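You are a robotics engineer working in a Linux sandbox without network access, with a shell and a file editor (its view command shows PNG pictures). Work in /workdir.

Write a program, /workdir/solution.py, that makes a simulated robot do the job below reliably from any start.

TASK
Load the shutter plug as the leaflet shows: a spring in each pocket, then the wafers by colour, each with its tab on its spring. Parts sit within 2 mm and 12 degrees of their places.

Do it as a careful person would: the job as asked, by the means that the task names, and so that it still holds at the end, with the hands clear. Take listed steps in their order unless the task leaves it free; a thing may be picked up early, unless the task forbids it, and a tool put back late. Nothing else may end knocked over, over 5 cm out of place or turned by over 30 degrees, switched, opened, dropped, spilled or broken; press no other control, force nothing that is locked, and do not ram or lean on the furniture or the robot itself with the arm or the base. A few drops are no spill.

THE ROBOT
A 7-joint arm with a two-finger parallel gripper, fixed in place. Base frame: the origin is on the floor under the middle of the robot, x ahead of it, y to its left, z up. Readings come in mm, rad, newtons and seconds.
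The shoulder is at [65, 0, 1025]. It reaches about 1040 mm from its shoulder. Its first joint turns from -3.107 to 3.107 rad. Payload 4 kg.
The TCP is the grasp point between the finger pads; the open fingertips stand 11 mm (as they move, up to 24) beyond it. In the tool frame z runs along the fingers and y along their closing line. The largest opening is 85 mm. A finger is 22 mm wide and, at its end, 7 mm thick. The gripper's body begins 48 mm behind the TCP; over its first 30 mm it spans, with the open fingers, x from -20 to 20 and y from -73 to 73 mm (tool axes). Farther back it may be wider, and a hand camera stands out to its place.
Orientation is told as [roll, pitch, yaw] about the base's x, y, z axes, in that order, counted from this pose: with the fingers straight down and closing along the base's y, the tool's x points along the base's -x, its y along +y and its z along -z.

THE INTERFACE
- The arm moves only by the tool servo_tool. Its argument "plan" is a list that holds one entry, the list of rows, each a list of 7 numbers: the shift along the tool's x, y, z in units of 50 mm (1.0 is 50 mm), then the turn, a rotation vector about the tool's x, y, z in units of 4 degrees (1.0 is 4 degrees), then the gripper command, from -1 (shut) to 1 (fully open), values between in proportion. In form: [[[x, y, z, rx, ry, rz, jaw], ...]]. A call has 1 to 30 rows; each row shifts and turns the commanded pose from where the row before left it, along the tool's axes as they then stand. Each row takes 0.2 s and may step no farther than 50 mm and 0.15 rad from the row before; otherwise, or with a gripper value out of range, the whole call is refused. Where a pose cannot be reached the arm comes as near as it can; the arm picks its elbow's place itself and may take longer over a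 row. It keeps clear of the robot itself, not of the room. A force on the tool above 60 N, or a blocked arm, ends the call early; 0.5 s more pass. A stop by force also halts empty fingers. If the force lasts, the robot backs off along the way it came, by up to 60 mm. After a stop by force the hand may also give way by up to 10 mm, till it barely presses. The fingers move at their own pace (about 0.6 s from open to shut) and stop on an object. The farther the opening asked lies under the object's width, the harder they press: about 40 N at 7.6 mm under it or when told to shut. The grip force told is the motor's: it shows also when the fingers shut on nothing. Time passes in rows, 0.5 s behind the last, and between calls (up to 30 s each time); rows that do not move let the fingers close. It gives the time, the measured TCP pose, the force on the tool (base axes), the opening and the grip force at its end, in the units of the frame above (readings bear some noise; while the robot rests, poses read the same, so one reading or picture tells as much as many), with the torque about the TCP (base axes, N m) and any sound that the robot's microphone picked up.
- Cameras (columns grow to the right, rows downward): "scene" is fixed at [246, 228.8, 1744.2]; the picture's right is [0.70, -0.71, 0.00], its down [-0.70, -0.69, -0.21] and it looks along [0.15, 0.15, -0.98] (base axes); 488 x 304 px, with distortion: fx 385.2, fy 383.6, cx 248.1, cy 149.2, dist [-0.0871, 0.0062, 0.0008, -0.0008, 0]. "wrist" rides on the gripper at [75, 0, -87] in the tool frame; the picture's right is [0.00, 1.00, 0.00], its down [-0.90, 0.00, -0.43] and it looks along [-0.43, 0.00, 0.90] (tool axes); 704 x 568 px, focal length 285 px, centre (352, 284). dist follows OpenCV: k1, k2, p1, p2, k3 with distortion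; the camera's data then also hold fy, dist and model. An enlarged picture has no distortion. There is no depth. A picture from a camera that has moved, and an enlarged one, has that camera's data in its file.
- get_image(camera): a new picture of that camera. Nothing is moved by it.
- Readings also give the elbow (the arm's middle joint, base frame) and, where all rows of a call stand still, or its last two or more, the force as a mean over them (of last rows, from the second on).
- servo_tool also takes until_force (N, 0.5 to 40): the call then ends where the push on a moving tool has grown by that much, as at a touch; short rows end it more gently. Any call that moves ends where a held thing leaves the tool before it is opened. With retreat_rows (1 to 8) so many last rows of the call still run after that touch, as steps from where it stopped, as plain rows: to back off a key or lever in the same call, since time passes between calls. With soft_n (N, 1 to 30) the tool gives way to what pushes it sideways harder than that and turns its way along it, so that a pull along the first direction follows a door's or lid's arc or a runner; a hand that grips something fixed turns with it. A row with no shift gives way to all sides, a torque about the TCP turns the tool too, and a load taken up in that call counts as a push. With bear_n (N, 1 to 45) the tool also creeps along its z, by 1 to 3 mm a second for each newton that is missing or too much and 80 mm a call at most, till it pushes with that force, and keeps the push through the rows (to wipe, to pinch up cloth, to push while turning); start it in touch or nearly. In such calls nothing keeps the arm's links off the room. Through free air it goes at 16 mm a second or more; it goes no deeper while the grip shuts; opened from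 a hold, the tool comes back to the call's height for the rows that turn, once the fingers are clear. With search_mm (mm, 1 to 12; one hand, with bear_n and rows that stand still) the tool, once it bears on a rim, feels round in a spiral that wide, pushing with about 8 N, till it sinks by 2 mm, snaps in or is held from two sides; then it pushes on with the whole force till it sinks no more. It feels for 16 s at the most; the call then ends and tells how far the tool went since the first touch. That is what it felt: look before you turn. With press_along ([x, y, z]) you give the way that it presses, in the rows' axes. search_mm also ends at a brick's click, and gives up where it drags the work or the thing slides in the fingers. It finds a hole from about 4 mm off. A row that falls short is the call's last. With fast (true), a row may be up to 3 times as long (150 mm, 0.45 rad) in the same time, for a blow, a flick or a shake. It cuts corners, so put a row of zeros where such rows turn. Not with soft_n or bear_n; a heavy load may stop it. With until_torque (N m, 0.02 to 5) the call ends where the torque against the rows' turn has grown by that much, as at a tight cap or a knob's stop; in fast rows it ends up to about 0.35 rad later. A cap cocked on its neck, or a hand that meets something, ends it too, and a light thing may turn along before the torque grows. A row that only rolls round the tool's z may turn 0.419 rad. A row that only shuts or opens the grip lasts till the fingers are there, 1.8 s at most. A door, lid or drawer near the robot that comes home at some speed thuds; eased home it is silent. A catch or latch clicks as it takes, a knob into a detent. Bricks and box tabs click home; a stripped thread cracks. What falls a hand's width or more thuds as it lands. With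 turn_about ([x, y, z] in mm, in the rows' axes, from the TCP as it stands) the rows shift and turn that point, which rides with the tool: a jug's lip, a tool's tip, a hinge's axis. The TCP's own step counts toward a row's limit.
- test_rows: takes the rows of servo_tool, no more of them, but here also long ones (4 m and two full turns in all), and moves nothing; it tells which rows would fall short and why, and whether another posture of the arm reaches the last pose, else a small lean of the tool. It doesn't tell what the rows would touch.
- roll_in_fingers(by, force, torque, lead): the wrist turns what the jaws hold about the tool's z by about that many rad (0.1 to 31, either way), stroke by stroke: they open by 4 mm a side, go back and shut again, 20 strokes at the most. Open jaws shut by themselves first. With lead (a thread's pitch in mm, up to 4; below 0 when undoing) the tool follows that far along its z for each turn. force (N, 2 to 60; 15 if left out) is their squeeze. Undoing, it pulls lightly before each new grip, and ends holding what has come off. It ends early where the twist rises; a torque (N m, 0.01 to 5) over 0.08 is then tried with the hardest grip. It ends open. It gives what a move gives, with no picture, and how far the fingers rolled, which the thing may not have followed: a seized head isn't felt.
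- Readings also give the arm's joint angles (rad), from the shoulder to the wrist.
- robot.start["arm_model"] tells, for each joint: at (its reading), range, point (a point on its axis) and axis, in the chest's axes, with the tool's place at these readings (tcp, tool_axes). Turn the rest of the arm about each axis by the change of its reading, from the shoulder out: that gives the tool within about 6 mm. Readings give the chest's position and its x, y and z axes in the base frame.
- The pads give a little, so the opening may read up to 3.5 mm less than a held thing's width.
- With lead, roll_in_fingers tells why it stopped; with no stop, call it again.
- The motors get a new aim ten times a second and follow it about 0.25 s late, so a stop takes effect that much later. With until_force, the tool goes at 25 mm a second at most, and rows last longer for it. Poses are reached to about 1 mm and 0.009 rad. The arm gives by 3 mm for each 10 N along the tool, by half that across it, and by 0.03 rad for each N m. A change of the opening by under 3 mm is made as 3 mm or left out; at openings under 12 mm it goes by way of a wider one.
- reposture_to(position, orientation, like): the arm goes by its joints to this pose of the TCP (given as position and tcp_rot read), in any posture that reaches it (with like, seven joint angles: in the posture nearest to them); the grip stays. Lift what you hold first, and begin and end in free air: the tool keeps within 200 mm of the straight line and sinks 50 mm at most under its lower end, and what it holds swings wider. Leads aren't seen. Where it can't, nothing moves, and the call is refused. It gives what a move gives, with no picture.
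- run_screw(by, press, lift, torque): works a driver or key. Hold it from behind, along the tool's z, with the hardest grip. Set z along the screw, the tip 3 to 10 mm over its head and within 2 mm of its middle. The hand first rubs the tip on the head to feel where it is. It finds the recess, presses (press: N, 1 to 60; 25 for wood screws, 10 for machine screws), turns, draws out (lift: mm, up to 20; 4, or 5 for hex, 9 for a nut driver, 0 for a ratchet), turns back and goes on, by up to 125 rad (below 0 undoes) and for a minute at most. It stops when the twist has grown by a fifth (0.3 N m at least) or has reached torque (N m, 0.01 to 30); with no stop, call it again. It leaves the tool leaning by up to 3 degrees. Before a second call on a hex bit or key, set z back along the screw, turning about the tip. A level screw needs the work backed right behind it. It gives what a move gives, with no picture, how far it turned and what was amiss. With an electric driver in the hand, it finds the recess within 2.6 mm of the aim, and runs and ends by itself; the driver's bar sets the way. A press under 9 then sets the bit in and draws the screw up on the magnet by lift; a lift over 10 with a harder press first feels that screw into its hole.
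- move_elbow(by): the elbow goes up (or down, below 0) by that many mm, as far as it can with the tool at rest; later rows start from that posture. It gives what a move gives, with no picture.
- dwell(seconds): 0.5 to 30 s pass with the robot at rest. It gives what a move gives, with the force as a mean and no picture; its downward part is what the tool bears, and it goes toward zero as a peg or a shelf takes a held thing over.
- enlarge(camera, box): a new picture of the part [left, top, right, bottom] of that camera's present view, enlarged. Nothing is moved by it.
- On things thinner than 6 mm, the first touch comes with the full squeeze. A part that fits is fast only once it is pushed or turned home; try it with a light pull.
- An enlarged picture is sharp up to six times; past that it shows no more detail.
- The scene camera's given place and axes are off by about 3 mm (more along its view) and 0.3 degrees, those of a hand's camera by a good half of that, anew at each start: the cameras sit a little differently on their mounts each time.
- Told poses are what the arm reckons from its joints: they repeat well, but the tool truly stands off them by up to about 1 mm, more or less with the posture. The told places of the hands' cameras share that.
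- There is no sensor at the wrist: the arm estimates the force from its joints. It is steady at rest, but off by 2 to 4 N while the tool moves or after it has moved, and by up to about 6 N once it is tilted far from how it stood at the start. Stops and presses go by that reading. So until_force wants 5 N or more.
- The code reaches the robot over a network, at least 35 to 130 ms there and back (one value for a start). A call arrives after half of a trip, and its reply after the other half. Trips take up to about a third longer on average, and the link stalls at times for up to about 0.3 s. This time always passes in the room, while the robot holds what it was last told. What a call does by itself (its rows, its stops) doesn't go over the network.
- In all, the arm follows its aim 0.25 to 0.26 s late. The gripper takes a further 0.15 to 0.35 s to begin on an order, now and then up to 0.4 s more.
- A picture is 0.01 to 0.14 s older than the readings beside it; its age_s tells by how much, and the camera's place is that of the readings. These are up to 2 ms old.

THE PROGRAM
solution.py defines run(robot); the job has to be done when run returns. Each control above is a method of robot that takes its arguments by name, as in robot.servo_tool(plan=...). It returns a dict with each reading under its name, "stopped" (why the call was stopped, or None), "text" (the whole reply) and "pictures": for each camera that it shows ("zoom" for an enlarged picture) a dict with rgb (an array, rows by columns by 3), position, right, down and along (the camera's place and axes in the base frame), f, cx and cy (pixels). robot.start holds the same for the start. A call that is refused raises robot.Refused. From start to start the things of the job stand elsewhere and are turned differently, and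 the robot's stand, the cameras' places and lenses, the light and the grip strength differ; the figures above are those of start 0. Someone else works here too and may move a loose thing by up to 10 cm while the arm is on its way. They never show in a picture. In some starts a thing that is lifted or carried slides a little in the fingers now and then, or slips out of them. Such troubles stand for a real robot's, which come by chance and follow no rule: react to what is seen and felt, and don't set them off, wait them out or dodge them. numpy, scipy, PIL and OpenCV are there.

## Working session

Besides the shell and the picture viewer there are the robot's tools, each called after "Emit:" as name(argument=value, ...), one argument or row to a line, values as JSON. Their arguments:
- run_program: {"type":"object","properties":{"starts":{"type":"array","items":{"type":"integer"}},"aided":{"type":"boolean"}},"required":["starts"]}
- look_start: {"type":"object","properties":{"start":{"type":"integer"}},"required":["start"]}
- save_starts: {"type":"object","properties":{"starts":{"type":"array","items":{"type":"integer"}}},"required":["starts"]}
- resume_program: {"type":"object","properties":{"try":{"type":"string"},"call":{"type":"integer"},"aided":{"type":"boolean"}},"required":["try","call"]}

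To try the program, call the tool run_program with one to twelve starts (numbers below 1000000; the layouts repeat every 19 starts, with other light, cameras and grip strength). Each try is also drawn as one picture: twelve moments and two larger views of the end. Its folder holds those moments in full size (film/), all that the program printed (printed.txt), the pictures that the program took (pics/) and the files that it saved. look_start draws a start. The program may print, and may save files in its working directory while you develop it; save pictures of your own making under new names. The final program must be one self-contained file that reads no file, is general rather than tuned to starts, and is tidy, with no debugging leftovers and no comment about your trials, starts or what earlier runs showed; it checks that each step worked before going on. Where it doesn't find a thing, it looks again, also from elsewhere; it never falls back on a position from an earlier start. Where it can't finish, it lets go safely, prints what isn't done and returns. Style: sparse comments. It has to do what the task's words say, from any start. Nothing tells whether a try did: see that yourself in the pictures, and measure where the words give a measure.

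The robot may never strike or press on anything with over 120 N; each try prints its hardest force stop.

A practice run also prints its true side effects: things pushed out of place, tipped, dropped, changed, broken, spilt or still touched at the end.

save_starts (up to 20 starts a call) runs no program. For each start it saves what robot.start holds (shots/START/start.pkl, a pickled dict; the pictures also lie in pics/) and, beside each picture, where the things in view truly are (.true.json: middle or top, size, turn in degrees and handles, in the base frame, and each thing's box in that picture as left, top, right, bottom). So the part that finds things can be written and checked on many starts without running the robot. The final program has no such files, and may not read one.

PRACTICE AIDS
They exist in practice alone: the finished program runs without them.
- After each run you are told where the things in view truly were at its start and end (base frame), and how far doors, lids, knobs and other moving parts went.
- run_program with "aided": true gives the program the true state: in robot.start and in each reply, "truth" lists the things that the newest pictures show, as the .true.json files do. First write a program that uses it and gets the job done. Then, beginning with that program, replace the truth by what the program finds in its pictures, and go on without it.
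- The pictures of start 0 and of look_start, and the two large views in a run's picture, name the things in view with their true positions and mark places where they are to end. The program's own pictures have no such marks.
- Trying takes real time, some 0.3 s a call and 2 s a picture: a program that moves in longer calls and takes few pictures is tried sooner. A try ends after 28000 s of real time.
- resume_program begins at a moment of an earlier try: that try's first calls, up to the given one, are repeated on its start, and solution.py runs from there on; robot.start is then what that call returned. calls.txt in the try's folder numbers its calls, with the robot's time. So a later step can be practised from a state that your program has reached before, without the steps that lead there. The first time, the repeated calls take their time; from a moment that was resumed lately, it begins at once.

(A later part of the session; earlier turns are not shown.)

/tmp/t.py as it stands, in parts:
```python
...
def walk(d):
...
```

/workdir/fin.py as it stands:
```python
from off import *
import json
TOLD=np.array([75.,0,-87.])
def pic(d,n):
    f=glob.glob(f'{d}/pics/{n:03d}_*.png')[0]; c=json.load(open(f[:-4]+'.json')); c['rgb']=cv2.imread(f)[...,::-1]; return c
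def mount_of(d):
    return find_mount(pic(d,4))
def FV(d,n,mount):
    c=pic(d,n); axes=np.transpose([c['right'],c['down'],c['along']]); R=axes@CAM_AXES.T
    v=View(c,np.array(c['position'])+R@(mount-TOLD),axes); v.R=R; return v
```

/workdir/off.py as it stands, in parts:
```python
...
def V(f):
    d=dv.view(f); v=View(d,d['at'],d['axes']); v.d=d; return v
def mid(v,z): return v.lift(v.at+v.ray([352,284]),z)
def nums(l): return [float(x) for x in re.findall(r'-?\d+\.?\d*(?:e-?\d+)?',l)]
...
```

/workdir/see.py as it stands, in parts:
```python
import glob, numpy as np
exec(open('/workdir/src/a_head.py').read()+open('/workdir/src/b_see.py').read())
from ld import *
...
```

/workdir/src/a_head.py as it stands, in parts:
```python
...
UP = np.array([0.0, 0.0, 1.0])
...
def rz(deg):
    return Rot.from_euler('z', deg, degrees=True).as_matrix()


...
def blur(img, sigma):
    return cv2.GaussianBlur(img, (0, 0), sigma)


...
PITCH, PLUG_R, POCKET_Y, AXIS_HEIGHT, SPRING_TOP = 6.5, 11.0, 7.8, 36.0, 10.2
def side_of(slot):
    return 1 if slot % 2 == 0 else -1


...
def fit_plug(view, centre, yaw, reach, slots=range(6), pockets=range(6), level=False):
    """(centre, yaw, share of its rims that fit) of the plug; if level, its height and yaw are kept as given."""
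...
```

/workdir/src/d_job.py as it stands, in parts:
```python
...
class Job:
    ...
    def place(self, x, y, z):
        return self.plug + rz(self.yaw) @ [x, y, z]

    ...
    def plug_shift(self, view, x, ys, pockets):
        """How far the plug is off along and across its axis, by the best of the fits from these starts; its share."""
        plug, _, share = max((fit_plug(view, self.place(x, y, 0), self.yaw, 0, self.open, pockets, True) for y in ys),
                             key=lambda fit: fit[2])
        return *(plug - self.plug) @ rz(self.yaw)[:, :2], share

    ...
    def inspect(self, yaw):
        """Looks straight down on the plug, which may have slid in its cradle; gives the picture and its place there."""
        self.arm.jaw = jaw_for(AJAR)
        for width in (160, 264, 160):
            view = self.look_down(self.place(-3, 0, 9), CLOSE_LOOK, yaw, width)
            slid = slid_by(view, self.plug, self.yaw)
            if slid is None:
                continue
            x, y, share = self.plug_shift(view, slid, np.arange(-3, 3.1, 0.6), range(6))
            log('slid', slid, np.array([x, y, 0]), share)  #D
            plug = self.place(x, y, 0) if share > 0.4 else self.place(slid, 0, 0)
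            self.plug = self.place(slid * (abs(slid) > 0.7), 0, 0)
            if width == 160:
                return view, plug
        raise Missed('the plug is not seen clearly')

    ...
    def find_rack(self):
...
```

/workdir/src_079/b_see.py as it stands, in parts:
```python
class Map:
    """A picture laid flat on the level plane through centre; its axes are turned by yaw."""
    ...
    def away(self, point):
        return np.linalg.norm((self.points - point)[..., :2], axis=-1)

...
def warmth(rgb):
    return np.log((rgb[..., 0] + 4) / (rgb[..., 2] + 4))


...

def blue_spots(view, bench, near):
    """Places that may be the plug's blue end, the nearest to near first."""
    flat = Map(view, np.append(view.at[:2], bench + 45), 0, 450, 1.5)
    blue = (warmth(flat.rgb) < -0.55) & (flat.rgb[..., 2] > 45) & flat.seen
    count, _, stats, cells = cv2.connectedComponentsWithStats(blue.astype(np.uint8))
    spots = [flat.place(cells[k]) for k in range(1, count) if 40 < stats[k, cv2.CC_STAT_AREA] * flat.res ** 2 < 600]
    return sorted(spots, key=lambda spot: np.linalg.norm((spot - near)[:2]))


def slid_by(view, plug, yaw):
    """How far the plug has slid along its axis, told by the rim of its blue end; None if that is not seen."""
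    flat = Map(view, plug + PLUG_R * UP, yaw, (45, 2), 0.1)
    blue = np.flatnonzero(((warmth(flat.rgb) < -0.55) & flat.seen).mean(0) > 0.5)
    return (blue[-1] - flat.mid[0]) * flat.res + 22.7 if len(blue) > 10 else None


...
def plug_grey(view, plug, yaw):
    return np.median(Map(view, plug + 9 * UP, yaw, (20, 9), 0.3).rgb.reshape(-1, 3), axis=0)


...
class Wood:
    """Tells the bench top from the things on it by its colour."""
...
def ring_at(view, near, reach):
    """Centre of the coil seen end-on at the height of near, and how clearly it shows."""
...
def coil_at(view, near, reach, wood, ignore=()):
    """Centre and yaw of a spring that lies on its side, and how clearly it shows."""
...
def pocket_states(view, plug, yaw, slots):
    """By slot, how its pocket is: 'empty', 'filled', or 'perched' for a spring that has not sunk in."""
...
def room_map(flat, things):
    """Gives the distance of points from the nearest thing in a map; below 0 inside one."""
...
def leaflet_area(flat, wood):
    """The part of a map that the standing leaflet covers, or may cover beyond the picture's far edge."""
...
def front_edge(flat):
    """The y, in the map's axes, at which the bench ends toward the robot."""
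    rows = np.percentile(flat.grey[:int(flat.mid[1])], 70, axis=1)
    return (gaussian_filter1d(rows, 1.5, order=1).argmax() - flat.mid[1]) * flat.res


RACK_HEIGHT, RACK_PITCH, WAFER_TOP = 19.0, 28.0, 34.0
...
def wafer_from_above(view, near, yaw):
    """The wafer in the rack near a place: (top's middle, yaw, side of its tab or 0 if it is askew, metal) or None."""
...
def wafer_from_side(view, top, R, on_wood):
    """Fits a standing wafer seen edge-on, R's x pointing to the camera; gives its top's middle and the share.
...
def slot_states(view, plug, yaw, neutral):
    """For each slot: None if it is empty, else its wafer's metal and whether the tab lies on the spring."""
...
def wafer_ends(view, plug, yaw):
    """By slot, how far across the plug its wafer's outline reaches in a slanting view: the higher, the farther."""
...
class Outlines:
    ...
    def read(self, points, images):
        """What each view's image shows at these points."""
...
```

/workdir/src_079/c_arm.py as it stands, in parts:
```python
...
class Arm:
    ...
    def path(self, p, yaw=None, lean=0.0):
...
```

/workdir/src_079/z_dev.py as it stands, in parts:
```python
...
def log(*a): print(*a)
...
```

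View /tmp/m.png

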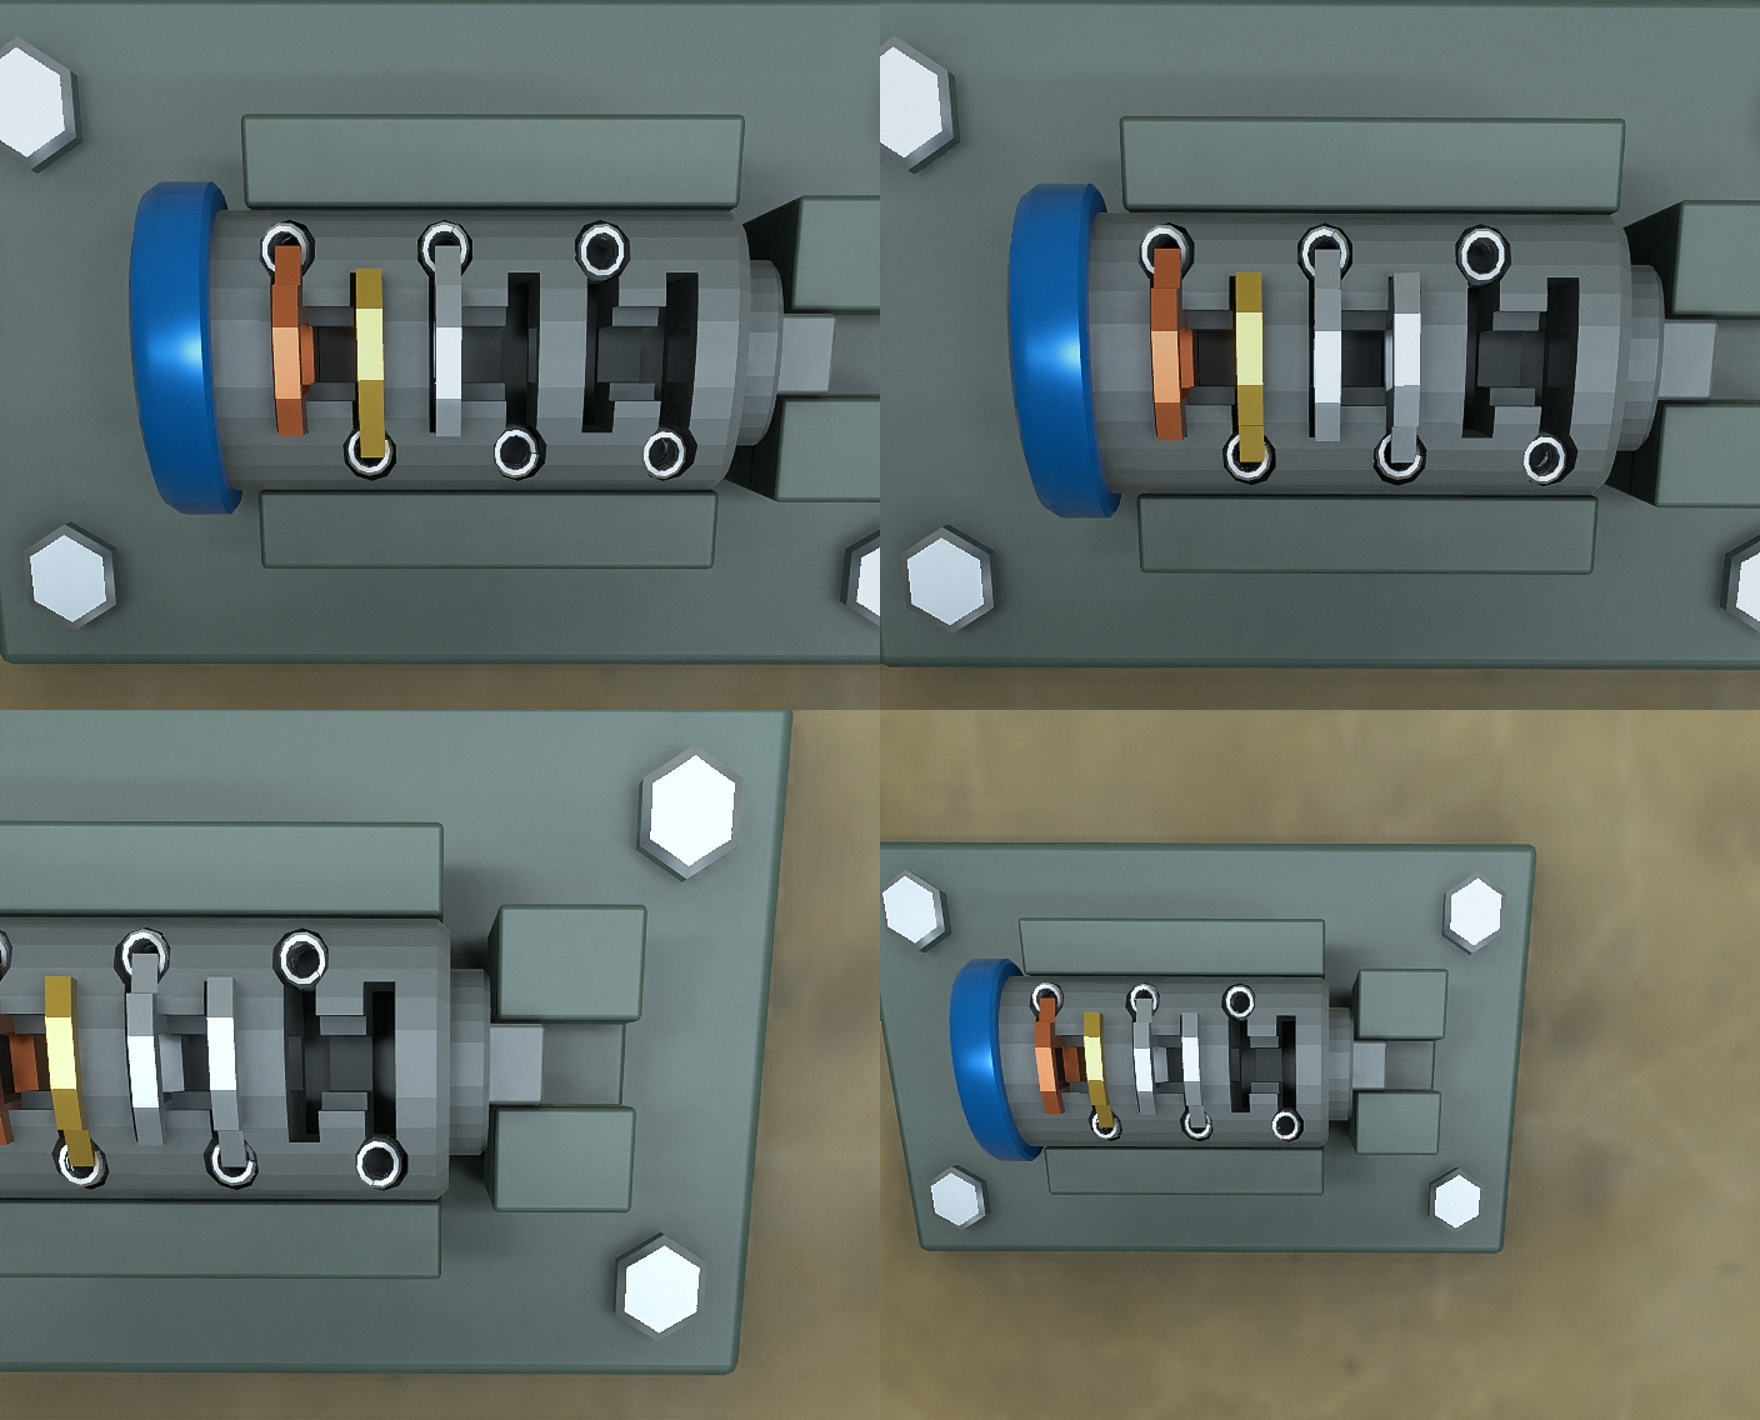

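```bash
cd /workdir && cat > /tmp/t4.py <<'E'
import sys; sys.path.insert(0,'/workdir'); sys.path.insert(0,'/tmp')
from fin import *
from t import walk
r=[r for r in walk('/workdir/runs/080_start4002') if 'v060' in r[1]][0]
_,f,plug,yaw,op,n=r; v=V(f)
flat=Map(v,plug+11*UP,yaw,(45,2),.1)
b=np.flatnonzero(((warmth(flat.rgb)<-.55)&flat.seen).mean(0)>.5)
for k in list(b[:3])+list(b[-12:]): print((k-flat.mid[0])*.1, flat.rgb[:,k].mean(0))
E
python3 /tmp/t4.py
python3 - <<'E'
def edit(p,pairs):
    s=open(p).read()
    for a,b in pairs:
        assert s.count(a)==1,(a,s.count(a)); s=s.replace(a,b)
    open(p,'w').write(s)
edit('/workdir/src/b_see.py',[
('''def blue_spots(view, bench, near):''','''def is_blue(flat):
    return (warmth(flat.rgb) < -0.7) & (flat.rgb[..., 2] > 40) & flat.seen


def blue_spots(view, bench, near):'''),
('''    blue = (warmth(flat.rgb) < -0.55) & (flat.rgb[..., 2] > 45) & flat.seen
    count, _, stats, cells = cv2.connectedComponentsWithStats(blue.astype(np.uint8))
''','''    count, _, stats, cells = cv2.connectedComponentsWithStats(is_blue(flat).astype(np.uint8))
'''),
('''    flat = Map(view, plug + PLUG_R * UP, yaw, (45, 2), 0.1)
    blue = np.flatnonzero(((warmth(flat.rgb) < -0.55) & flat.seen).mean(0) > 0.5)
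    return (blue[-1] - flat.mid[0]) * flat.res + 22.7 if len(blue) > 10 else None
''','''    flat = Map(view, plug + PLUG_R * UP, yaw, (65, 2), 0.1)
    blue = (np.flatnonzero(is_blue(flat).mean(0) > 0.5) - flat.mid[0]) * flat.res
    return blue[blue < np.median(blue) + 6].max() + 22.7 if len(blue) > 10 else None
''')])
edit('/workdir/src/d_job.py',[
('''            plug = self.place(x, y, 0) if share > 0.4''','''            if share < 0.25 and abs(slid) > 2:
                continue
            plug = self.place(x, y, 0) if share > 0.4''')])
E
cat > /tmp/t5.py <<'E'
import sys; sys.path.insert(0,'/workdir'); sys.path.insert(0,'/tmp')
from fin import *
from t import walk
rows=[r for d in glob.glob('/workdir/runs/0[4-8]*_start*') if os.path.exists(d+'/log.txt') for r in walk(d) if r[0]=='slid' and os.path.exists(r[1])]
out=[];ne=[]
for _,f,plug,yaw,op,n in rows:
    v=V(f); s=slid_by(v,plug,yaw); g=plug_grey(v,plug,yaw); ne.append([*g,np.log(g[0]/g[2]),np.log(g[1]/g[2])])
    out.append((s-n[1] if s is not None and len(n)>4 and n[4]>.7 else np.nan, s-n[0] if s is not None else np.nan))
    if s is None or abs(s-n[0])>.35: print(f,s,n)
out=np.array(out); print(len(out),np.nanpercentile(out,[0,1,50,99,100],axis=0).T); print(np.percentile(ne,[0,1,50,99,100],axis=0))
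E
timeout 500 python3 /tmp/t5.py
```

```text
-28.8 [47.78 72.67 95.91]
-28.700000000000003 [ 35.19  72.04 108.65]
-28.6 [ 20.61  72.71 123.03]
-23.400000000000002 [ 87.73 176.16 229.99]
-23.3 [ 92.16 179.08 232.31]
-23.200000000000003 [ 99.41 181.97 236.25]
-23.1 [ 38.43 112.05 172.5 ]
-23.0 [  3.    68.94 132.28]
-22.900000000000002 [  6.23  71.61 135.33]
-22.8 [  7.89  72.83 136.11]
-22.700000000000003 [  8.73  72.38 134.54]
-22.6 [ 12.98  70.29 128.78]
-22.5 [ 27.56  72.46 122.71]
-22.400000000000002 [ 46.03  76.68 115.17]
1.8 [ 7.18 12.06 15.26]
/workdir/runs/080_start4002/v060_slots.png 0.29999999999999716 [24.5, 25.49, 1.35, 0.0, 0.10434782608695652]
1138 [[ -0.2   -0.16  -0.03   0.09   0.13]
 [-24.2   -0.1    0.     0.     0.  ]]
[[ 57.28  58.98  54.55  -0.13  -0.03]
 [ 61.87  63.2   59.14  -0.11  -0.01]
 [ 90.37  92.41  86.89   0.04   0.06]
 [127.04 126.45 117.35   0.16   0.11]
 [146.9  159.03 157.8    0.19   0.12]]
```

```bash
cd /workdir && sed -n 1,50p runs/080_start4001/log.txt; grep -n -B2 -A3 "^rack\|^ends" runs/080_start4001/log.txt | head -60
```

```text
mount [ 73.72  -0.4  -87.04] 1.0
      [v001_find_plug t=8.5]
      [v002_find_plug t=8.5]
plug [423.12 388.25 771.97] -44.966951629361326 0.7417417417417418
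      [v003_plug t=14.5]
fit (array([424.04, 389.05, 775.65]), -44.96902318379387, 0.7978142076502732)
      [v004_plug t=15.8]
fit (array([423.93, 389.12, 775.99]), -44.961855833092834, 0.8087431693989071)
      [v005_over t=20.5]
front -228.0
      [v006_check t=24.0]
slid -0.5000000000000036 [-0.47 -0.03  0.  ] 0.8306010928961749
pockets [-0.52 -0.76 -0.65 -0.75 -0.63 -0.83] [ 0.03 -0.01  0.03  0.01  0.05  0.02] [2.96 2.02 3.   0.91 0.91 2.8 ]
stray [13.29 -0.54  4.  ] 45 0.023953530937433243
      [v007_tile t=29.9]
spot [-65.24  24.62 -28.  ]
spot [-146.19   48.24  -28.  ]
spot [-68.31 -45.14 -28.  ]
spot [-159.79  -62.36  -28.  ]
spot [-197.13  -60.47  -28.  ]
spot [ -0.15   0.55 -28.  ]
      [v008_sight t=31.8]
ring [394.59 452.92 750.02] 0.9 coil [392.38 450.8  741.82] 45 0.043
grip 4 108.03456049155665 0.0
lower 6 -0.0 [391.7 460.5 780. ] [-0.7, -3.4, 0.1]
lower 10 -0.2 [391.9 460.5 769.8] [-1.1, -1.4, 0.5]
held [ 8.1  -0.   29.96] 4.1
      [v009_held t=61.4]
follow [ 0.08 -0.16  0.  ] 0.4820936639118457
slot 0 0 [-16.17   9.21  14.6 ]
lower 6 -0.4 [424.9 401.6 814. ] [0.0, -1.8, 2.3]
drawn [-16.52   7.21   8.  ]
lower 3 0.3 [423.4 400.1 811.1] [2.0, -1.7, -0.2]
release [-16.24   7.36   5.3 ] [2.0, -1.7, -0.2]
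      [v010_check t=79.6]
slid -0.6000000000000014 [-0.5  -0.12  0.  ] 0.7786885245901639
pockets [ 0.47 -0.76 -0.67 -0.78 -0.56 -0.77] [0.65 0.07 0.01 0.02 0.08 0.03] [0.08 2.89 0.93 0.8  0.96 2.98]
stray [13.29 -0.75  4.  ] 45 0.029775049537420273
      [v011_sight t=84.7]
ring [354.32 525.72 750.02] 0.83 coil [357.49 525.77 741.82] 0 0.04
grip 4 -44.96543950844335 0.0
lower 6 -0.3 [359.3 520.4 780. ] [-0.1, -0.8, -0.9]
lower 10 -0.6 [359.4 520.4 769.7] [1.9, 0.1, -0.3]
held [ 7.36  0.   29.88] 4.1
      [v012_held t=109.0]
follow [-0.09 -0.14  0.  ] 0.6170798898071626
slot 2 0 [-3.73  9.27 14.  ]
lower 6 0.4 [433.  393.1 814.1] [0.4, -0.7, 1.5]
drawn [-4.01  8.03  8.2 ]
lower 3 0.3 [431.5 391.5 811.3] [2.5, -0.6, -0.5]
138-pockets [0.4  0.45 0.36 0.43 0.29 0.31] [0.59 0.79 0.71 0.66 0.39 0.59] [0.29 0.2  0.28 0.39 0.49 0.2 ]
139-      [v030_over t=325.3]
140:rack score 0.8137945532798767
141:rack (array([456.59, 159.71, 759.  ]), 161.0)
142-      [v031_wafer t=328.0]
143-wafer 0 (array([387.96, 175.86, 774.  ]), -17.44704727500611, 1, 'brass')
144-      [v032_wafer t=329.3]
--
363-pockets [] [] []
364-      [v071_level t=666.9]
365:ends [2.8 2.8 0.3 2.7 2.8 2.8] 4.440892098500626e-16
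366-      [v072_end t=668.7]
367-Done: six springs and six wafers are in.
368-      [v073_missed t=670.4]
```

```bash
cd /workdir && cat > t_stress.py <<'E'
from fin import *
from multiprocessing import Pool
PERT={'none':(1,1,1,0,0),'blue':(.88,1,1.08,0,0),'warm':(1.08,1,.88,0,0),'green':(.96,1.04,.96,0,0),'mag':(1.03,.95,1.03,0,0),'dark':(.72,.72,.72,0,2),'light':(1.25,1.25,1.25,0,0),'soft':(1,1,1,1.0,3)}
def PV(f,k):
    v=V(f); r,g,b,bl,no=PERT[k]; x=v.rgb*np.float32([r,g,b])
    if bl: x=blur(x,bl)
    if no: x=x+np.random.default_rng(0).normal(0,no,x.shape)
    v.rgb=np.float32(x.round().clip(0,255)); v.grey=v.rgb.mean(2); return v
def evaluate(d,k):
    L=open(d+'/log.txt').read().split('\n'); out={}; j=Job.__new__(Job); j.open=list(range(6)); fits=[]; last=None; j.wood=None; seated=[]
    for i,l in enumerate(L):
        m=re.search(r'\[(v\d+_\w+) t=',l)
        if m: last=m.group(1); f=f'{d}/{last}.png'
        if 'MISSED' in l: break
        if m: continue
        n=nums(l)
        if l.startswith('plug ') and n[-1]>.6:
            v=PV(f,k); p,y,s=fit_plug(v,np.array(n[:3]),n[3],12); j.neutral=plug_grey(v,p,y); out[last]=('ok',s>.6,s)
        elif l.startswith('fit '):
            fits.append(n); s=fit_plug(PV(f,k),np.array(n[:3]),n[3],20)[2]; out[last]=('fit',s>.55,s)
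            if len(fits)==2: g=np.mean([x for x in fits if x[4]>.55],0); fits=[]; j.plug,j.yaw=g[:3],g[3]; j.bench=j.plug[2]-36
        elif l.startswith('front'):
            flat=Map(PV(f,k),j.place(0,0,-36),j.yaw,(420,260),1.5); j.wood=Wood(flat.rgb[flat.away(j.place(0,-60,0))<130],j.neutral)
            room=room_map(flat,leaflet_area(flat,j.wood))
            out[last]=('front',np.array([front_edge(flat)/4,*[room(j.place(x,0,-36))[0]/15 for x in (-150,0,150)]]),0)
        elif l.startswith('follow'):
            if n[3]>.55: j.plug=j.place(n[0],n[1],0)
        elif l.startswith('slid'):
            v=PV(f,k); slid=slid_by(v,j.plug,j.yaw)
            if slid is None: out[last]=('slid',None,0); continue
            x,y,s=j.plug_shift(v,slid,[n[2]-.3,n[2]+.3],range(6)); plug=j.place(x,y,0) if s>.4 else j.place(slid,0,0)
            j.plug=j.place(n[0]*(abs(n[0])>.7),0,0)
            if 'slots' in last:
                st=slot_states(v,plug,j.yaw,plug_grey(v,plug,j.yaw)); out[last+'w']=('slots',st,s)
                j.open=[q for q in range(6) if st[q] is None]
            ps=pocket_states(v,plug,j.yaw,j.open); out[last]=('pockets',ps,s)
            if 'check' in last and 'empty' in ps.values():
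                loaded=[plug+rz(j.yaw)@[(q-2.5)*PITCH,side_of(q)*POCKET_Y,7.5] for q in range(6) if ps[q]=='filled']
                sc=coil_at(v,j.place(3,0,4),36,j.wood,loaded)[2] if ps[2]=='empty' or ps[3]=='filled' else 0
                out[last+'s']=('stray',sc>.06,sc)
        elif l.startswith('pressed') and n[0]<=1.6: j.open=j.open[1:]
        elif l.startswith('ring') and 'sight' in last:
            top,clear=ring_at(PV(f,k),np.array(n[:3]),6); out[last]=('ring',clear>.3,clear)
        elif l.startswith('rack score'):
            r=find_rack(PV(f,k),j.place(80,-40,RACK_HEIGHT-36),j.wood); out[last]=('rack',r and np.array([*r[0][:2]/6]),0)
        elif l.startswith('wafer ') and 'array' in l:
            r=wafer_from_above(PV(f,k),np.array(n[1:4])+[1,1,0],n[4]); out[last]=('wafer',r and r[2:],0)
        elif l.startswith('side False'):
            v=PV(f,k); top=np.array(n[:3]); seen,s=wafer_from_side(v,top,v.d['R'],False); out[last]=('side',np.append((seen-top)/.3,3*(s>.5)),s)
        elif l.startswith('ends'):
            e=wafer_ends(PV(f,k),j.plug,j.yaw); out[last]=('ends',e.max()<np.median(e)+1.2,e)
    return out
def one(d):
    base=evaluate(d,'none'); msgs=[]
    for k in list(PERT)[1:]:
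        try: o=evaluate(d,k)
        except Exception as e: msgs.append(f'{d[-13:]} {k} EXC {e!r}'); continue
        for key,a in base.items():
            b=o.get(key,(a[0],None,None))
            same=(b[1] is not None and abs(a[1]-b[1]).max()<1) if isinstance(a[1],np.ndarray) else (not isinstance(b[1],np.ndarray) and a[1]==b[1])
            if not same: msgs.append(f'{d[-13:]} {k} {key} {a[0]}: {a[1]} {a[2]} -> {b[1]} {b[2]}')
    print('\n'.join(msgs) or d+' ok',flush=True)
if __name__=='__main__':
    with Pool(2) as p: p.map(one,[d for pat in sys.argv[1:] for d in sorted(glob.glob(f'/workdir/runs/{pat}_start*'))],1)
E
OMP_NUM_THREADS=1 OPENBLAS_NUM_THREADS=1 timeout 570 python3 t_stress.py 080 > /tmp/stress.txt 2>&1; cut -c1-330 /tmp/stress.txt | head -120
```

```text
/workdir/runs/080_start3000 ok
/workdir/runs/080_start4000 ok
080_start4002 dark v060_slots pockets: {4: 'filled', 5: 'filled'} 0.39565217391304347 -> {4: 'perched', 5: 'empty'} 0.4043478260869565
/workdir/runs/080_start4001 ok
/workdir/runs/080_start4003 ok
/workdir/runs/080_start4004 ok
/workdir/runs/080_start4005 ok
/workdir/runs/080_start4006 ok
/workdir/runs/080_start4007 ok
/workdir/runs/080_start4008 ok
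/workdir/runs/080_start4009 ok
/workdir/runs/080_start4010 ok
```

```bash
cd /workdir && ls -d runs/0[4-7]*/log.txt | cut -d/ -f2 | cut -c1-3 | uniq -c | tr '\n' ' '; OMP_NUM_THREADS=1 OPENBLAS_NUM_THREADS=1 timeout 570 python3 t_stress.py 051 057 > /tmp/stress.txt 2>&1; cut -c1-330 /tmp/stress.txt | head -120
```

```text
      6 040       1 041      12 042       1 043       1 044       1 045      12 046      12 050      12 051       1 052       1 053       1 054       1 055       1 056      12 057       6 058      12 059       1 061       1 062       1 063       1 064       1 065      12 066      12 067      12 068      12 069       4 076       8 077       8 078 /workdir/runs/051_start137 ok
/workdir/runs/051_start144 ok
/workdir/runs/051_start145 ok
/workdir/runs/051_start146 ok
/workdir/runs/051_start147 ok
/workdir/runs/051_start148 ok
/workdir/runs/051_start150 ok
/workdir/runs/051_start151 ok
/workdir/runs/051_start149 ok
/workdir/runs/051_start152 ok
/workdir/runs/051_start153 ok
/workdir/runs/051_start154 ok
/workdir/runs/057_start155 ok
/workdir/runs/057_start156 ok
/workdir/runs/057_start157 ok
/workdir/runs/057_start158 ok
/workdir/runs/057_start160 ok
/workdir/runs/057_start159 ok
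/workdir/runs/057_start161 ok
/workdir/runs/057_start162 ok
/workdir/runs/057_start163 ok
```

```bash
cd /workdir && sed -n 292,335p runs/080_start3000/log.txt; echo ....; sed -n 545,660p runs/080_start4010/log.txt; grep -c "astray" runs/0[5-8]*/log.txt | grep -v ":0"
```

```text
slot 1 1.4539347 1.4432281
slot 2 1.4258482 1.2845358
slot 3 1.3206064 1.3009256
slot 4 0.18817222 0.36791113
slot 5 0.2072846 0.36124703
tabs [('copper', True), ('brass', True), ('steel', True), ('steel', True), None, None]
pockets [0.38 0.48] [0.63 0.65] [0.43 0.11]
      [v062_wafer t=565.1]
wafer 5 (array([734.28, 262.19, 774.13]), -26.041614877697516, 1, 'copper')
      [v063_pre t=568.0]
side False False [734.28 262.19 774.13] [ 0.37 -0.31 -0.  ] 0.9285714285714286
lower 7 -0.0 [730.1 258.2 799.2] [-2.5, 0.8, -0.5]
lower 6 -0.2 [729.9 257.7 793. ] [-2.1, 1.6, 1.0]
held [ 6.9   0.   40.69] 2.0
astray [530.7 412.8 850.9] [530.11 413.27 842.38] [1.1, 1.122, 1.1, 1.014, -0.953, 1.491, 0.548] [-0.8, 2.1, 1.6]
Trying again: the arm did not get there
MISSED the arm did not get there [530.7 412.8 850.9] 2.0 [1.1, 1.122, 1.1, 1.014, -0.953, 1.491, 0.548]
      [v064_missed t=589.8]
      [v065_over t=598.3]
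      [v066_down t=605.4]
touch 0.1 [458.9 346.4 785. ] [-1.2, 2.3, 0.6]
touch 0.1 [459.1 346.6 783. ] [-0.7, 2.0, 1.2]
touch 0.1 [459.  346.6 781. ] [-0.1, 1.2, 1.6]
touch 2.1 [459.2 346.8 781. ] [-0.5, 0.8, 4.8]
set down [ 0.12 -0.04  0.16]
      [v067_tile t=619.8]
spot [  1.57 -98.34 -28.  ]
spot [  1.05 -82.47 -28.  ]
      [v068_slots t=622.0]
slid 0.29999999999999716 [0.23 0.15 0.  ] 0.8913043478260869
slot 0 1.4253595 1.3835115
slot 1 1.4361725 1.3444682
slot 2 1.3875532 1.2828037
slot 3 1.3181971 1.2644972
slot 4 0.17864487 0.39384988
slot 5 0.21161246 0.3708149
tabs [('copper', True), ('brass', True), ('steel', True), ('steel', True), None, None]
pockets [0.37 0.38] [0.64 0.66] [0.43 0.16]
      [v069_three t=624.0]
      [v070_three t=625.8]
      [v071_three t=627.7]
pose [  1.11 -91.67   1.6 ] [-0.05  0.06 -1.  ] 0.9595684394254839 722 copper
sunk False True
      [v072_over t=631.4]
....
touch 2.1 [420.4 463.8 772. ] [-1.1, 0.0, 3.1]
laid [-0.27  0.34 -0.15] 13.9
      [v120_prop t=1120.5]
touch -0.7 [414.1 470.6 773.7] [-0.5, -0.1, 0.9]
touch -0.3 [414.2 470.3 771.8] [-0.5, 0.0, 1.0]
touch -0.3 [414.1 470.4 769.6] [0.5, -0.2, 1.0]
touch 1.6 [414.2 470.8 769.3] [-0.2, -0.3, 3.7]
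      [v121_prop t=1139.5]
regrip [-1.54  0.83 -1.23] 13.9
      [v122_prop t=1142.0]
      [v123_down t=1155.7]
touch 0.6 [363.  359.7 766.2] [-4.1, 0.5, 0.9]
touch 0.8 [362.9 359.7 764.2] [-3.9, 0.4, 1.0]
touch 1.8 [363.5 359.5 763. ] [-3.6, 0.2, 3.7]
set down [ 0.73 -0.51 -0.07]
      [v124_three t=1182.2]
      [v125_three t=1183.9]
      [v126_three t=1185.8]
pose [  14.51 -111.54    1.41] [-0.04 -0.01  1.  ] 0.9677707731870122 413 brass
sunk False True
shift 1.998141835709589 [ 0.68 -2.14 -1.34] 14.188389111493922 -225.53405405358572 0
touch 0.0 [390.7 333.9 768.6] [0.4, -0.8, 1.7]
touch 0.2 [390.9 334.1 766.8] [-0.1, -0.7, -0.6]
touch 0.3 [390.8 333.8 764.9] [0.7, -0.7, 0.9]
touch 1.3 [390.8 334.  763.9] [-0.3, -2.0, 3.4]
      [v127_flat t=1207.0]
flat held 6.0 [1.8  1.   2.17] tilt 90.42222861870546 -2.545011623909514
Trying again: the fingers do not hold the wafer
MISSED the fingers do not hold the wafer [391.6 334.6 766.3] 16.1 [1.082, 0.789, 0.456, 1.782, -0.51, 0.689, -1.134]
      [v128_missed t=1215.4]
      [v129_tile t=1219.7]
spot [   7.82 -108.53  -28.  ]
spot [  23.46 -111.08  -28.  ]
      [v130_slots t=1221.8]
slid -0.20000000000000284 [-0.19  0.47  0.  ] 0.923469387755102
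slot 0 1.4067886 1.456163
slot 1 1.420239 1.1231124
slot 2 1.2559806 1.2734581
slot 3 1.3235259 1.2218257
slot 4 1.6937541 1.464484
slot 5 0.20041355 0.37095708
tabs [('copper', True), ('brass', True), ('steel', True), ('steel', True), ('copper', True), None]
pockets [-0.] [0.28] [0.4]
      [v131_three t=1223.8]
      [v132_three t=1225.5]
      [v133_three t=1227.4]
pose [  14.41 -109.24    1.68] [-0.07 -0.    1.  ] 0.9642288323231826 717 brass
sunk False True
      [v134_over t=1231.0]
shift 1.9944534188178977 [ 1.66 -3.78 -1.55] 14.161860248710163 -232.07847773583316 0
touch 0.1 [393.1 334.2 768.9] [-0.6, 0.2, 0.8]
touch 0.2 [393. 334. 767.] [0.0, -0.7, 0.5]
touch 0.1 [393.  334.3 764.9] [-0.8, 0.4, 0.2]
touch 1.0 [393.  334.3 763.8] [0.5, 1.0, 3.9]
touch 3.0 [393.  334.3 763.8] [-0.3, -0.2, 8.1]
      [v135_flat t=1252.4]
flat held 7.2 [1.26 0.84 0.02] tilt 90.34184919382345 -4.156909982014993
Trying again: the fingers do not hold the wafer
MISSED the fingers do not hold the wafer [393.2 334.3 764. ] 16.8 [1.096, 0.799, 0.483, 1.78, -0.545, 0.696, -1.22]
      [v136_missed t=1260.6]
      [v137_tile t=1265.1]
spot [ -67.55 -100.97  -28.  ]
      [v138_slots t=1267.1]
slid -0.20000000000000284 [-0.24  0.35  0.  ] 0.923469387755102
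slot 0 1.3690774 1.4716781
slot 1 1.4377794 1.1531315
slot 2 1.2665486 1.2849393
slot 3 1.3354492 1.1948414
slot 4 1.6954266 1.48025
slot 5 0.20553955 0.36783075
tabs [('copper', True), ('brass', True), ('steel', True), ('steel', True), ('copper', True), None]
pockets [-0.03] [0.1] [0.48]
      [v139_three t=1269.2]
      [v140_three t=1270.8]
      [v141_three t=1272.7]
pose [-76.86 -99.23   1.97] [-0.08 -0.01  1.  ] 0.9678352247593915 750 brass
sunk False True
      [v142_over t=1276.7]
shift 1.993136826987893 [ 0.46 -2.19 -1.65] 14.15643032089351 -231.52080857977572 0
touch 0.1 [334.6 406.5 769. ] [0.3, -1.0, 1.5]
touch 0.1 [334.3 406.7 767. ] [0.0, -1.5, 0.3]
touch 0.2 [334.6 406.5 765.1] [-0.1, 0.5, 0.6]
touch 1.2 [334.5 406.9 764.1] [0.4, -0.7, 2.4]
      [v143_flat t=1297.0]
flat held 13.9 [ 0.82 -0.05  0.03] tilt 90.730753986178 -2.6950536743344466
   STOP 1308.7 stopped in row 3: the held thing left the tool; the commanded pose is now the measured one [419.8, 464.3, 788.0] 12.8
Trying again: stopped in row 3: the held thing left the tool; the commanded pose is now the measured one
MISSED stopped in row 3: the held thing left the tool; the commanded pose is now the measured one [419.8 464.3 788. ] 12.8 [0.775, 0.937, -0.265, 1.272, 0.257, 0.969, 1.271]
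   STOP 1308.7 stopped in row 3: the held thing left the tool; the commanded pose is now the measured one [419.8, 464.3, 788.0] 12.8
      [v144_missed t=1310.3]
      [v145_tile t=1314.6]
spot [  0.84   0.68 -28.  ]
spot [ 17.41   0.47 -28.  ]
spot [ 22.29  15.64 -28.  ]
spot [  5.72  15.85 -28.  ]
spot [ 13.69 -15.4  -28.  ]
spot [ -2.18 -15.42 -28.  ]
spot [-90.88  14.8  -28.  ]
spot [ 29.56 -15.38 -28.  ]
spot [-10.15  15.37 -28.  ]
spot [-75.02  13.89 -28.  ]
spot [-15.03   0.2  -28.  ]
spot [ 47.53 -22.6  -28.  ]
spot [ 41.91   0.26 -28.  ]
      [v146_slots t=1316.8]
slid -0.10000000000000142 [-0.13  0.41  0.  ] 0.923469387755102
slot 0 1.3861954 1.4573338
slot 1 1.420916 1.0979769
slot 2 1.26722 1.2841752
slot 3 1.32339 1.221553
slot 4 1.703367 1.477356
slot 5 0.18723014 0.3601284
tabs [('copper', True), ('brass', True), ('steel', True), ('steel', True), ('copper', True), None]
pockets [-0.05] [0.16] [0.48]
      [v147_three t=1318.7]
      [v148_three t=1320.3]
runs/051_start151/log.txt:1
runs/056_start151/log.txt:1
runs/066_start106/log.txt:26
runs/066_start115/log.txt:19
runs/076_start307/log.txt:1
runs/077_start121/log.txt:4
runs/077_start124/log.txt:1
runs/077_start133/log.txt:1
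runs/078_start168/log.txt:1
runs/080_start3000/log.txt:1
runs/080_start4006/log.txt:1
```

```bash
cd /workdir && python3 - <<'E'
import glob,re,numpy as np
nums=lambda l:[float(x) for x in re.findall(r'-?\d+\.?\d*(?:e-?\d+)?',l)]
for f in sorted(glob.glob('/workdir/runs/0[5-8]*/log.txt')):
    L=open(f).read().split('\n')
    for i,l in enumerate(L):
        if l.startswith('flat held') and 'tilt' in l:
            n=nums(l); sh=[nums(x) for x in L[:i] if x.startswith('shift ')][-1]
            t=[nums(x) for x in L[i-3:i] if x.startswith('touch')]
            if sh[-1]==0 and abs(abs(n[4])-90)<8 and sh[0]<2.6:
                nxt=next((x for x in L[i+1:i+25] if 'MISSED' in x or x.startswith('set down')),'')
                print(f[14:-8],'gap',n[0],'off',n[1:4],'tilt',round(n[4]),'mid',round(n[5],1),'short',t[-1][0] if t else None,t[-1][-1] if t else None,'|',nxt[:60])
E
```

```text
051_start148 gap 14.0 off [0.01, 0.66, -0.43] tilt -90 mid -2.2 short 2.8 7.0 | MISSED stopped in row 12: the held thing left the tool; the 
051_start152 gap 14.0 off [0.52, -0.39, -0.84] tilt 92 mid -2.0 short 2.1 2.6 | set down [0.29 0.42 2.15]
051_start152 gap 14.0 off [-0.32, 0.05, -0.85] tilt 92 mid -1.8 short 1.3 3.5 | set down [-0.11  0.92  2.78]
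051_start152 gap 14.0 off [-0.46, 0.07, -0.69] tilt 92 mid -2.5 short 1.8 4.2 | set down [0.58 0.21 2.57]
053_start148 gap 14.0 off [0.56, -0.22, 0.16] tilt 89 mid -1.4 short 2.0 3.4 | set down [0.22 0.17 0.61]
057_start161 gap 13.9 off [0.21, 0.22, 0.4] tilt 88 mid -2.1 short 2.8 8.1 | set down [ 0.96 -0.2   0.79]
057_start164 gap 13.9 off [0.57, -0.56, -1.33] tilt 89 mid -2.2 short 1.1 4.4 | MISSED stopped in row 6: the held thing left the tool; the c
057_start164 gap 13.9 off [0.26, 0.17, -0.34] tilt 90 mid -12.2 short 1.2 1.4 | set down [ 0.54  0.58 -0.18]
057_start164 gap 13.9 off [0.14, -0.25, -0.68] tilt 89 mid -1.9 short 1.4 3.8 | set down [ 1.31 -0.13 -0.96]
078_start167 gap 14.1 off [0.21, 0.37, -0.21] tilt 90 mid -2.5 short 2.4 5.9 | set down [ 0.55 -0.09  0.41]
078_start168 gap 14.1 off [0.61, 0.34, 0.25] tilt 90 mid -1.8 short 1.3 1.5 | set down [-0.03  0.93 -0.18]
078_start168 gap 14.1 off [0.56, 0.91, 0.36] tilt 92 mid -1.6 short 1.5 2.9 | set down [-0.15  0.6  -1.04]
078_start168 gap 14.1 off [0.38, -0.06, -0.52] tilt 91 mid -1.8 short 2.1 4.6 | set down [ 0.01  0.06 -1.13]
078_start169 gap 13.9 off [0.36, 0.38, -0.47] tilt 91 mid -2.3 short 2.4 5.3 | set down [ 0.55 -0.27 -0.23]
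078_start169 gap 13.9 off [0.48, 0.31, -0.87] tilt 93 mid -2.2 short 1.7 4.3 | MISSED the fingers do not hold the part [482.1 471.5 769.3] 
078_start169 gap 13.9 off [0.42, 0.53, -0.67] tilt 92 mid -2.2 short 1.9 5.5 | set down [-0.35  0.91 -1.35]
078_start170 gap 14.1 off [0.5, -0.12, 0.02] tilt 93 mid -2.1 short 1.8 3.9 | set down [0.73 0.61 0.34]
078_start171 gap 13.7 off [-0.0, -0.08, 0.98] tilt 90 mid -1.9 short 2.0 2.9 | set down [0.39 0.36 1.57]
078_start171 gap 14.0 off [0.11, 0.46, 0.78] tilt 90 mid -2.3 short 1.4 4.2 | set down [-0.33  0.86  0.15]
078_start171 gap 14.0 off [0.41, -0.61, 0.23] tilt 91 mid -1.9 short 2.4 3.9 | MISSED stopped in row 4: the held thing left the tool; the c
078_start171 gap 14.0 off [0.66, 0.52, -0.78] tilt 89 mid -6.7 short 3.2 6.1 | set down [0.09 0.85 0.77]
078_start171 gap 14.0 off [-0.26, 0.24, 0.37] tilt 90 mid -2.5 short 2.2 5.5 | set down [-0.25  0.97  0.09]
078_start171 gap 14.0 off [0.01, 0.33, 0.76] tilt 88 mid -2.0 short 3.1 8.3 | set down [-0.29  0.3   1.68]
078_start171 gap 14.0 off [0.08, 0.79, 0.78] tilt 90 mid -2.7 short 2.1 1.7 | set down [0.07 1.03 1.29]
078_start171 gap 14.0 off [-0.06, 0.06, 0.48] tilt 90 mid -2.2 short 1.6 2.7 | set down [-0.41  0.87  0.74]
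078_start172 gap 13.9 off [0.06, -0.1, -0.5] tilt 90 mid -1.9 short 2.5 4.2 | set down [ 0.11 -0.58  0.62]
078_start172 gap 13.9 off [0.07, 0.25, -0.66] tilt 89 mid -2.1 short 2.7 5.3 | set down [0.63 0.04 0.9 ]
078_start172 gap 13.9 off [0.3, 1.11, -0.39] tilt 90 mid -2.6 short 2.9 6.4 | set down [ 0.78 -0.24 -0.94]
078_start173 gap 13.9 off [-1.51, 0.96, 0.12] tilt 91 mid -2.6 short 1.4 4.1 | MISSED the fingers do not hold the part [448.4 506.3 770.3] 
078_start173 gap 13.9 off [0.25, -0.48, 0.22] tilt 92 mid -1.6 short 3.1 5.0 | set down [-0.87  0.85 -0.5 ]
078_start173 gap 13.9 off [0.2, 0.66, 0.02] tilt 91 mid -2.4 short 1.5 3.4 | set down [-0.48  1.16 -0.1 ]
078_start173 gap 13.9 off [0.01, 1.07, 0.12] tilt 89 mid -1.2 short 1.4 4.7 | set down [ 0.84 -0.29 -0.72]
078_start173 gap 13.9 off [0.14, 0.21, -0.08] tilt 88 mid -2.1 short 1.5 2.9 | set down [ 0.84 -0.08 -0.46]
078_start173 gap 13.9 off [0.63, 0.25, 0.32] tilt 89 mid -2.4 short 1.9 4.4 | set down [ 0.89 -0.11 -0.49]
078_start173 gap 13.9 off [0.18, 0.57, 0.12] tilt 90 mid -2.5 short 2.0 4.6 | MISSED stopped in row 1: the held thing left the tool; the c
078_start173 gap 13.9 off [0.07, 0.46, 0.12] tilt 90 mid -10.6 short 1.3 2.5 | set down [ 0.67  0.02 -0.4 ]
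078_start173 gap 13.9 off [0.91, -0.05, 0.12] tilt 90 mid -1.5 short 1.4 3.0 | set down [-0.44  1.01 -0.76]
078_start173 gap 13.9 off [0.86, 0.25, -0.08] tilt 90 mid -1.9 short 2.3 4.4 | set down [-0.62  1.11 -1.87]
078_start2007 gap 14.1 off [0.3, 0.05, -0.94] tilt 91 mid -2.4 short 1.7 2.8 | set down [ 0.65 -0.06  0.16]
078_start2007 gap 14.1 off [0.42, -0.15, -0.32] tilt 92 mid -2.4 short 2.7 6.1 | MISSED stopped in row 4: the held thing left the tool; the c
078_start2007 gap 14.1 off [0.94, 0.81, -1.29] tilt 91 mid -3.1 short 1.7 2.7 | MISSED stopped in row 5: the held thing left the tool; the c
078_start2007 gap 6.1 off [0.4, 0.39, -0.67] tilt 90 mid -10.8 short 2.4 4.0 | MISSED the fingers do not hold the wafer [482.5 416.6 764.2]
078_start2007 gap 6.1 off [0.53, 1.02, 1.38] tilt -91 mid -1.5 short 2.9 5.7 | MISSED the fingers do not hold the wafer [532.  455.7 766.2]
078_start2007 gap 13.6 off [0.36, -0.3, -0.33] tilt -90 mid -1.5 short 2.7 4.7 | MISSED stopped in row 6: the held thing left the tool; the c
078_start2007 gap 14.1 off [0.76, -0.2, -0.52] tilt 92 mid -5.8 short 2.7 6.5 | MISSED stopped in row 8: the held thing left the tool; the c
078_start2007 gap 14.1 off [0.1, -0.16, -0.52] tilt 90 mid -4.1 short 1.2 2.6 | MISSED the fingers do not hold the part [484.5 400.1 773.5] 
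078_start2007 gap 14.1 off [0.18, -0.19, -0.42] tilt 93 mid -2.2 short 1.5 3.2 | set down [ 0.6  -0.25 -0.8 ]
078_start2007 gap 14.1 off [0.25, -0.77, -0.53] tilt 90 mid -6.3 short 3.0 7.1 | set down [ 0.05  0.47 -0.42]
078_start2007 gap 14.1 off [0.35, 0.25, -1.01] tilt 91 mid -6.0 short 2.3 4.4 | set down [-0.01  0.51 -0.32]
078_start2007 gap 14.1 off [0.1, -0.22, -1.07] tilt 90 mid -2.4 short 2.2 5.0 | set down [ 0.12 -0.22  0.07]
078_start2007 gap 14.1 off [-0.12, -0.37, -0.5] tilt 91 mid -4.0 short 2.1 3.4 | MISSED stopped in row 5: the held thing left the tool; the c
078_start2007 gap 14.1 off [0.76, 0.26, -0.39] tilt 90 mid -3.7 short 1.4 2.3 | set down [ 0.74 -0.58 -1.65]
078_start2007 gap 14.1 off [0.07, 0.6, -0.65] tilt 90 mid -4.2 short 1.9 4.0 | set down [ 0.87 -0.16 -0.78]
078_start2007 gap 14.1 off [0.45, -0.06, -0.32] tilt 91 mid -3.8 short 2.7 5.1 | MISSED stopped in row 16: the held thing left the tool; the 
078_start2007 gap 14.1 off [0.33, -0.41, -1.3] tilt 89 mid -1.9 short 1.8 2.9 | set down [ 0.91 -0.53 -0.5 ]
078_start2007 gap 11.2 off [0.34, -0.52, -1.34] tilt 88 mid 7.6 short 1.4 3.2 | set down [ 0.1   0.24 -0.12]
078_start2007 gap 14.1 off [0.63, 0.33, -0.97] tilt 89 mid -4.3 short 1.6 4.4 | MISSED stopped in row 23: the held thing left the tool; the 
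078_start2007 gap 14.1 off [0.15, 0.68, -1.04] tilt 89 mid -3.6 short 1.8 2.7 | set down [ 0.54  0.1  -0.77]
078_start2007 gap 14.1 off [0.6, 0.52, -0.76] tilt 90 mid -0.0 short 1.6 2.5 | set down [-0.16 -0.22 -0.69]
078_start2007 gap 14.1 off [-0.21, -0.11, -1.03] tilt 91 mid -0.5 short 2.5 6.0 | set down [ 0.49 -0.42 -0.85]
078_start2007 gap 14.1 off [0.35, 0.14, -0.52] tilt 92 mid -0.4 short 2.2 5.7 | MISSED the fingers do not hold the part [484.2 400.  769.9] 
078_start2007 gap 14.1 off [0.1, 0.09, -0.42] tilt 92 mid -1.9 short 2.9 7.4 | MISSED stopped in row 21: the held thing left the tool; the 
078_start2007 gap 14.1 off [0.63, 0.08, -0.32] tilt 91 mid -4.8 short 3.1 6.9 | MISSED the fingers do not hold the part [483.4 400.8 769.3] 
078_start2007 gap 14.1 off [0.49, 0.63, -0.32] tilt 93 mid -2.3 short 1.4 3.6 | set down [ 0.65 -0.32 -0.67]
080_start3000 gap 14.0 off [0.84, -0.08, 0.15] tilt 87 mid -2.7 short 2.9 6.1 | set down [ 0.18  0.14 -0.11]
080_start3000 gap 14.0 off [0.13, 0.33, 0.15] tilt 92 mid -2.2 short 1.8 1.7 | set down [-0.92  0.78 -0.8 ]
080_start3000 gap 14.0 off [0.86, 0.12, 0.09] tilt 89 mid -2.5 short 1.4 3.9 | set down [0.55 0.1  0.87]
080_start4010 gap 13.9 off [0.68, -0.33, -0.08] tilt 93 mid 3.5 short 2.3 7.5 | set down [ 0.57 -0.4   0.95]
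080_start4010 gap 13.9 off [0.14, 0.85, -0.39] tilt 91 mid -2.6 short 2.1 5.0 | set down [0.25 0.12 0.36]
080_start4010 gap 13.9 off [-0.42, -0.35, 0.22] tilt 93 mid -2.3 short 3.1 6.0 | set down [ 0.73 -0.51 -0.07]
080_start4010 gap 6.0 off [1.8, 1.0, 2.17] tilt 90 mid -2.5 short 1.3 3.4 | MISSED the fingers do not hold the wafer [391.6 334.6 766.3]
080_start4010 gap 7.2 off [1.26, 0.84, 0.02] tilt 90 mid -4.2 short 3.0 8.1 | MISSED the fingers do not hold the wafer [393.2 334.3 764. ]
080_start4010 gap 13.9 off [0.82, -0.05, 0.03] tilt 91 mid -2.7 short 1.2 2.4 | MISSED stopped in row 3: the held thing left the tool; the c
080_start4010 gap 13.9 off [0.42, 0.57, 0.21] tilt 91 mid -2.1 short 2.6 3.9 | set down [ 0.49  0.23 -0.69]
```

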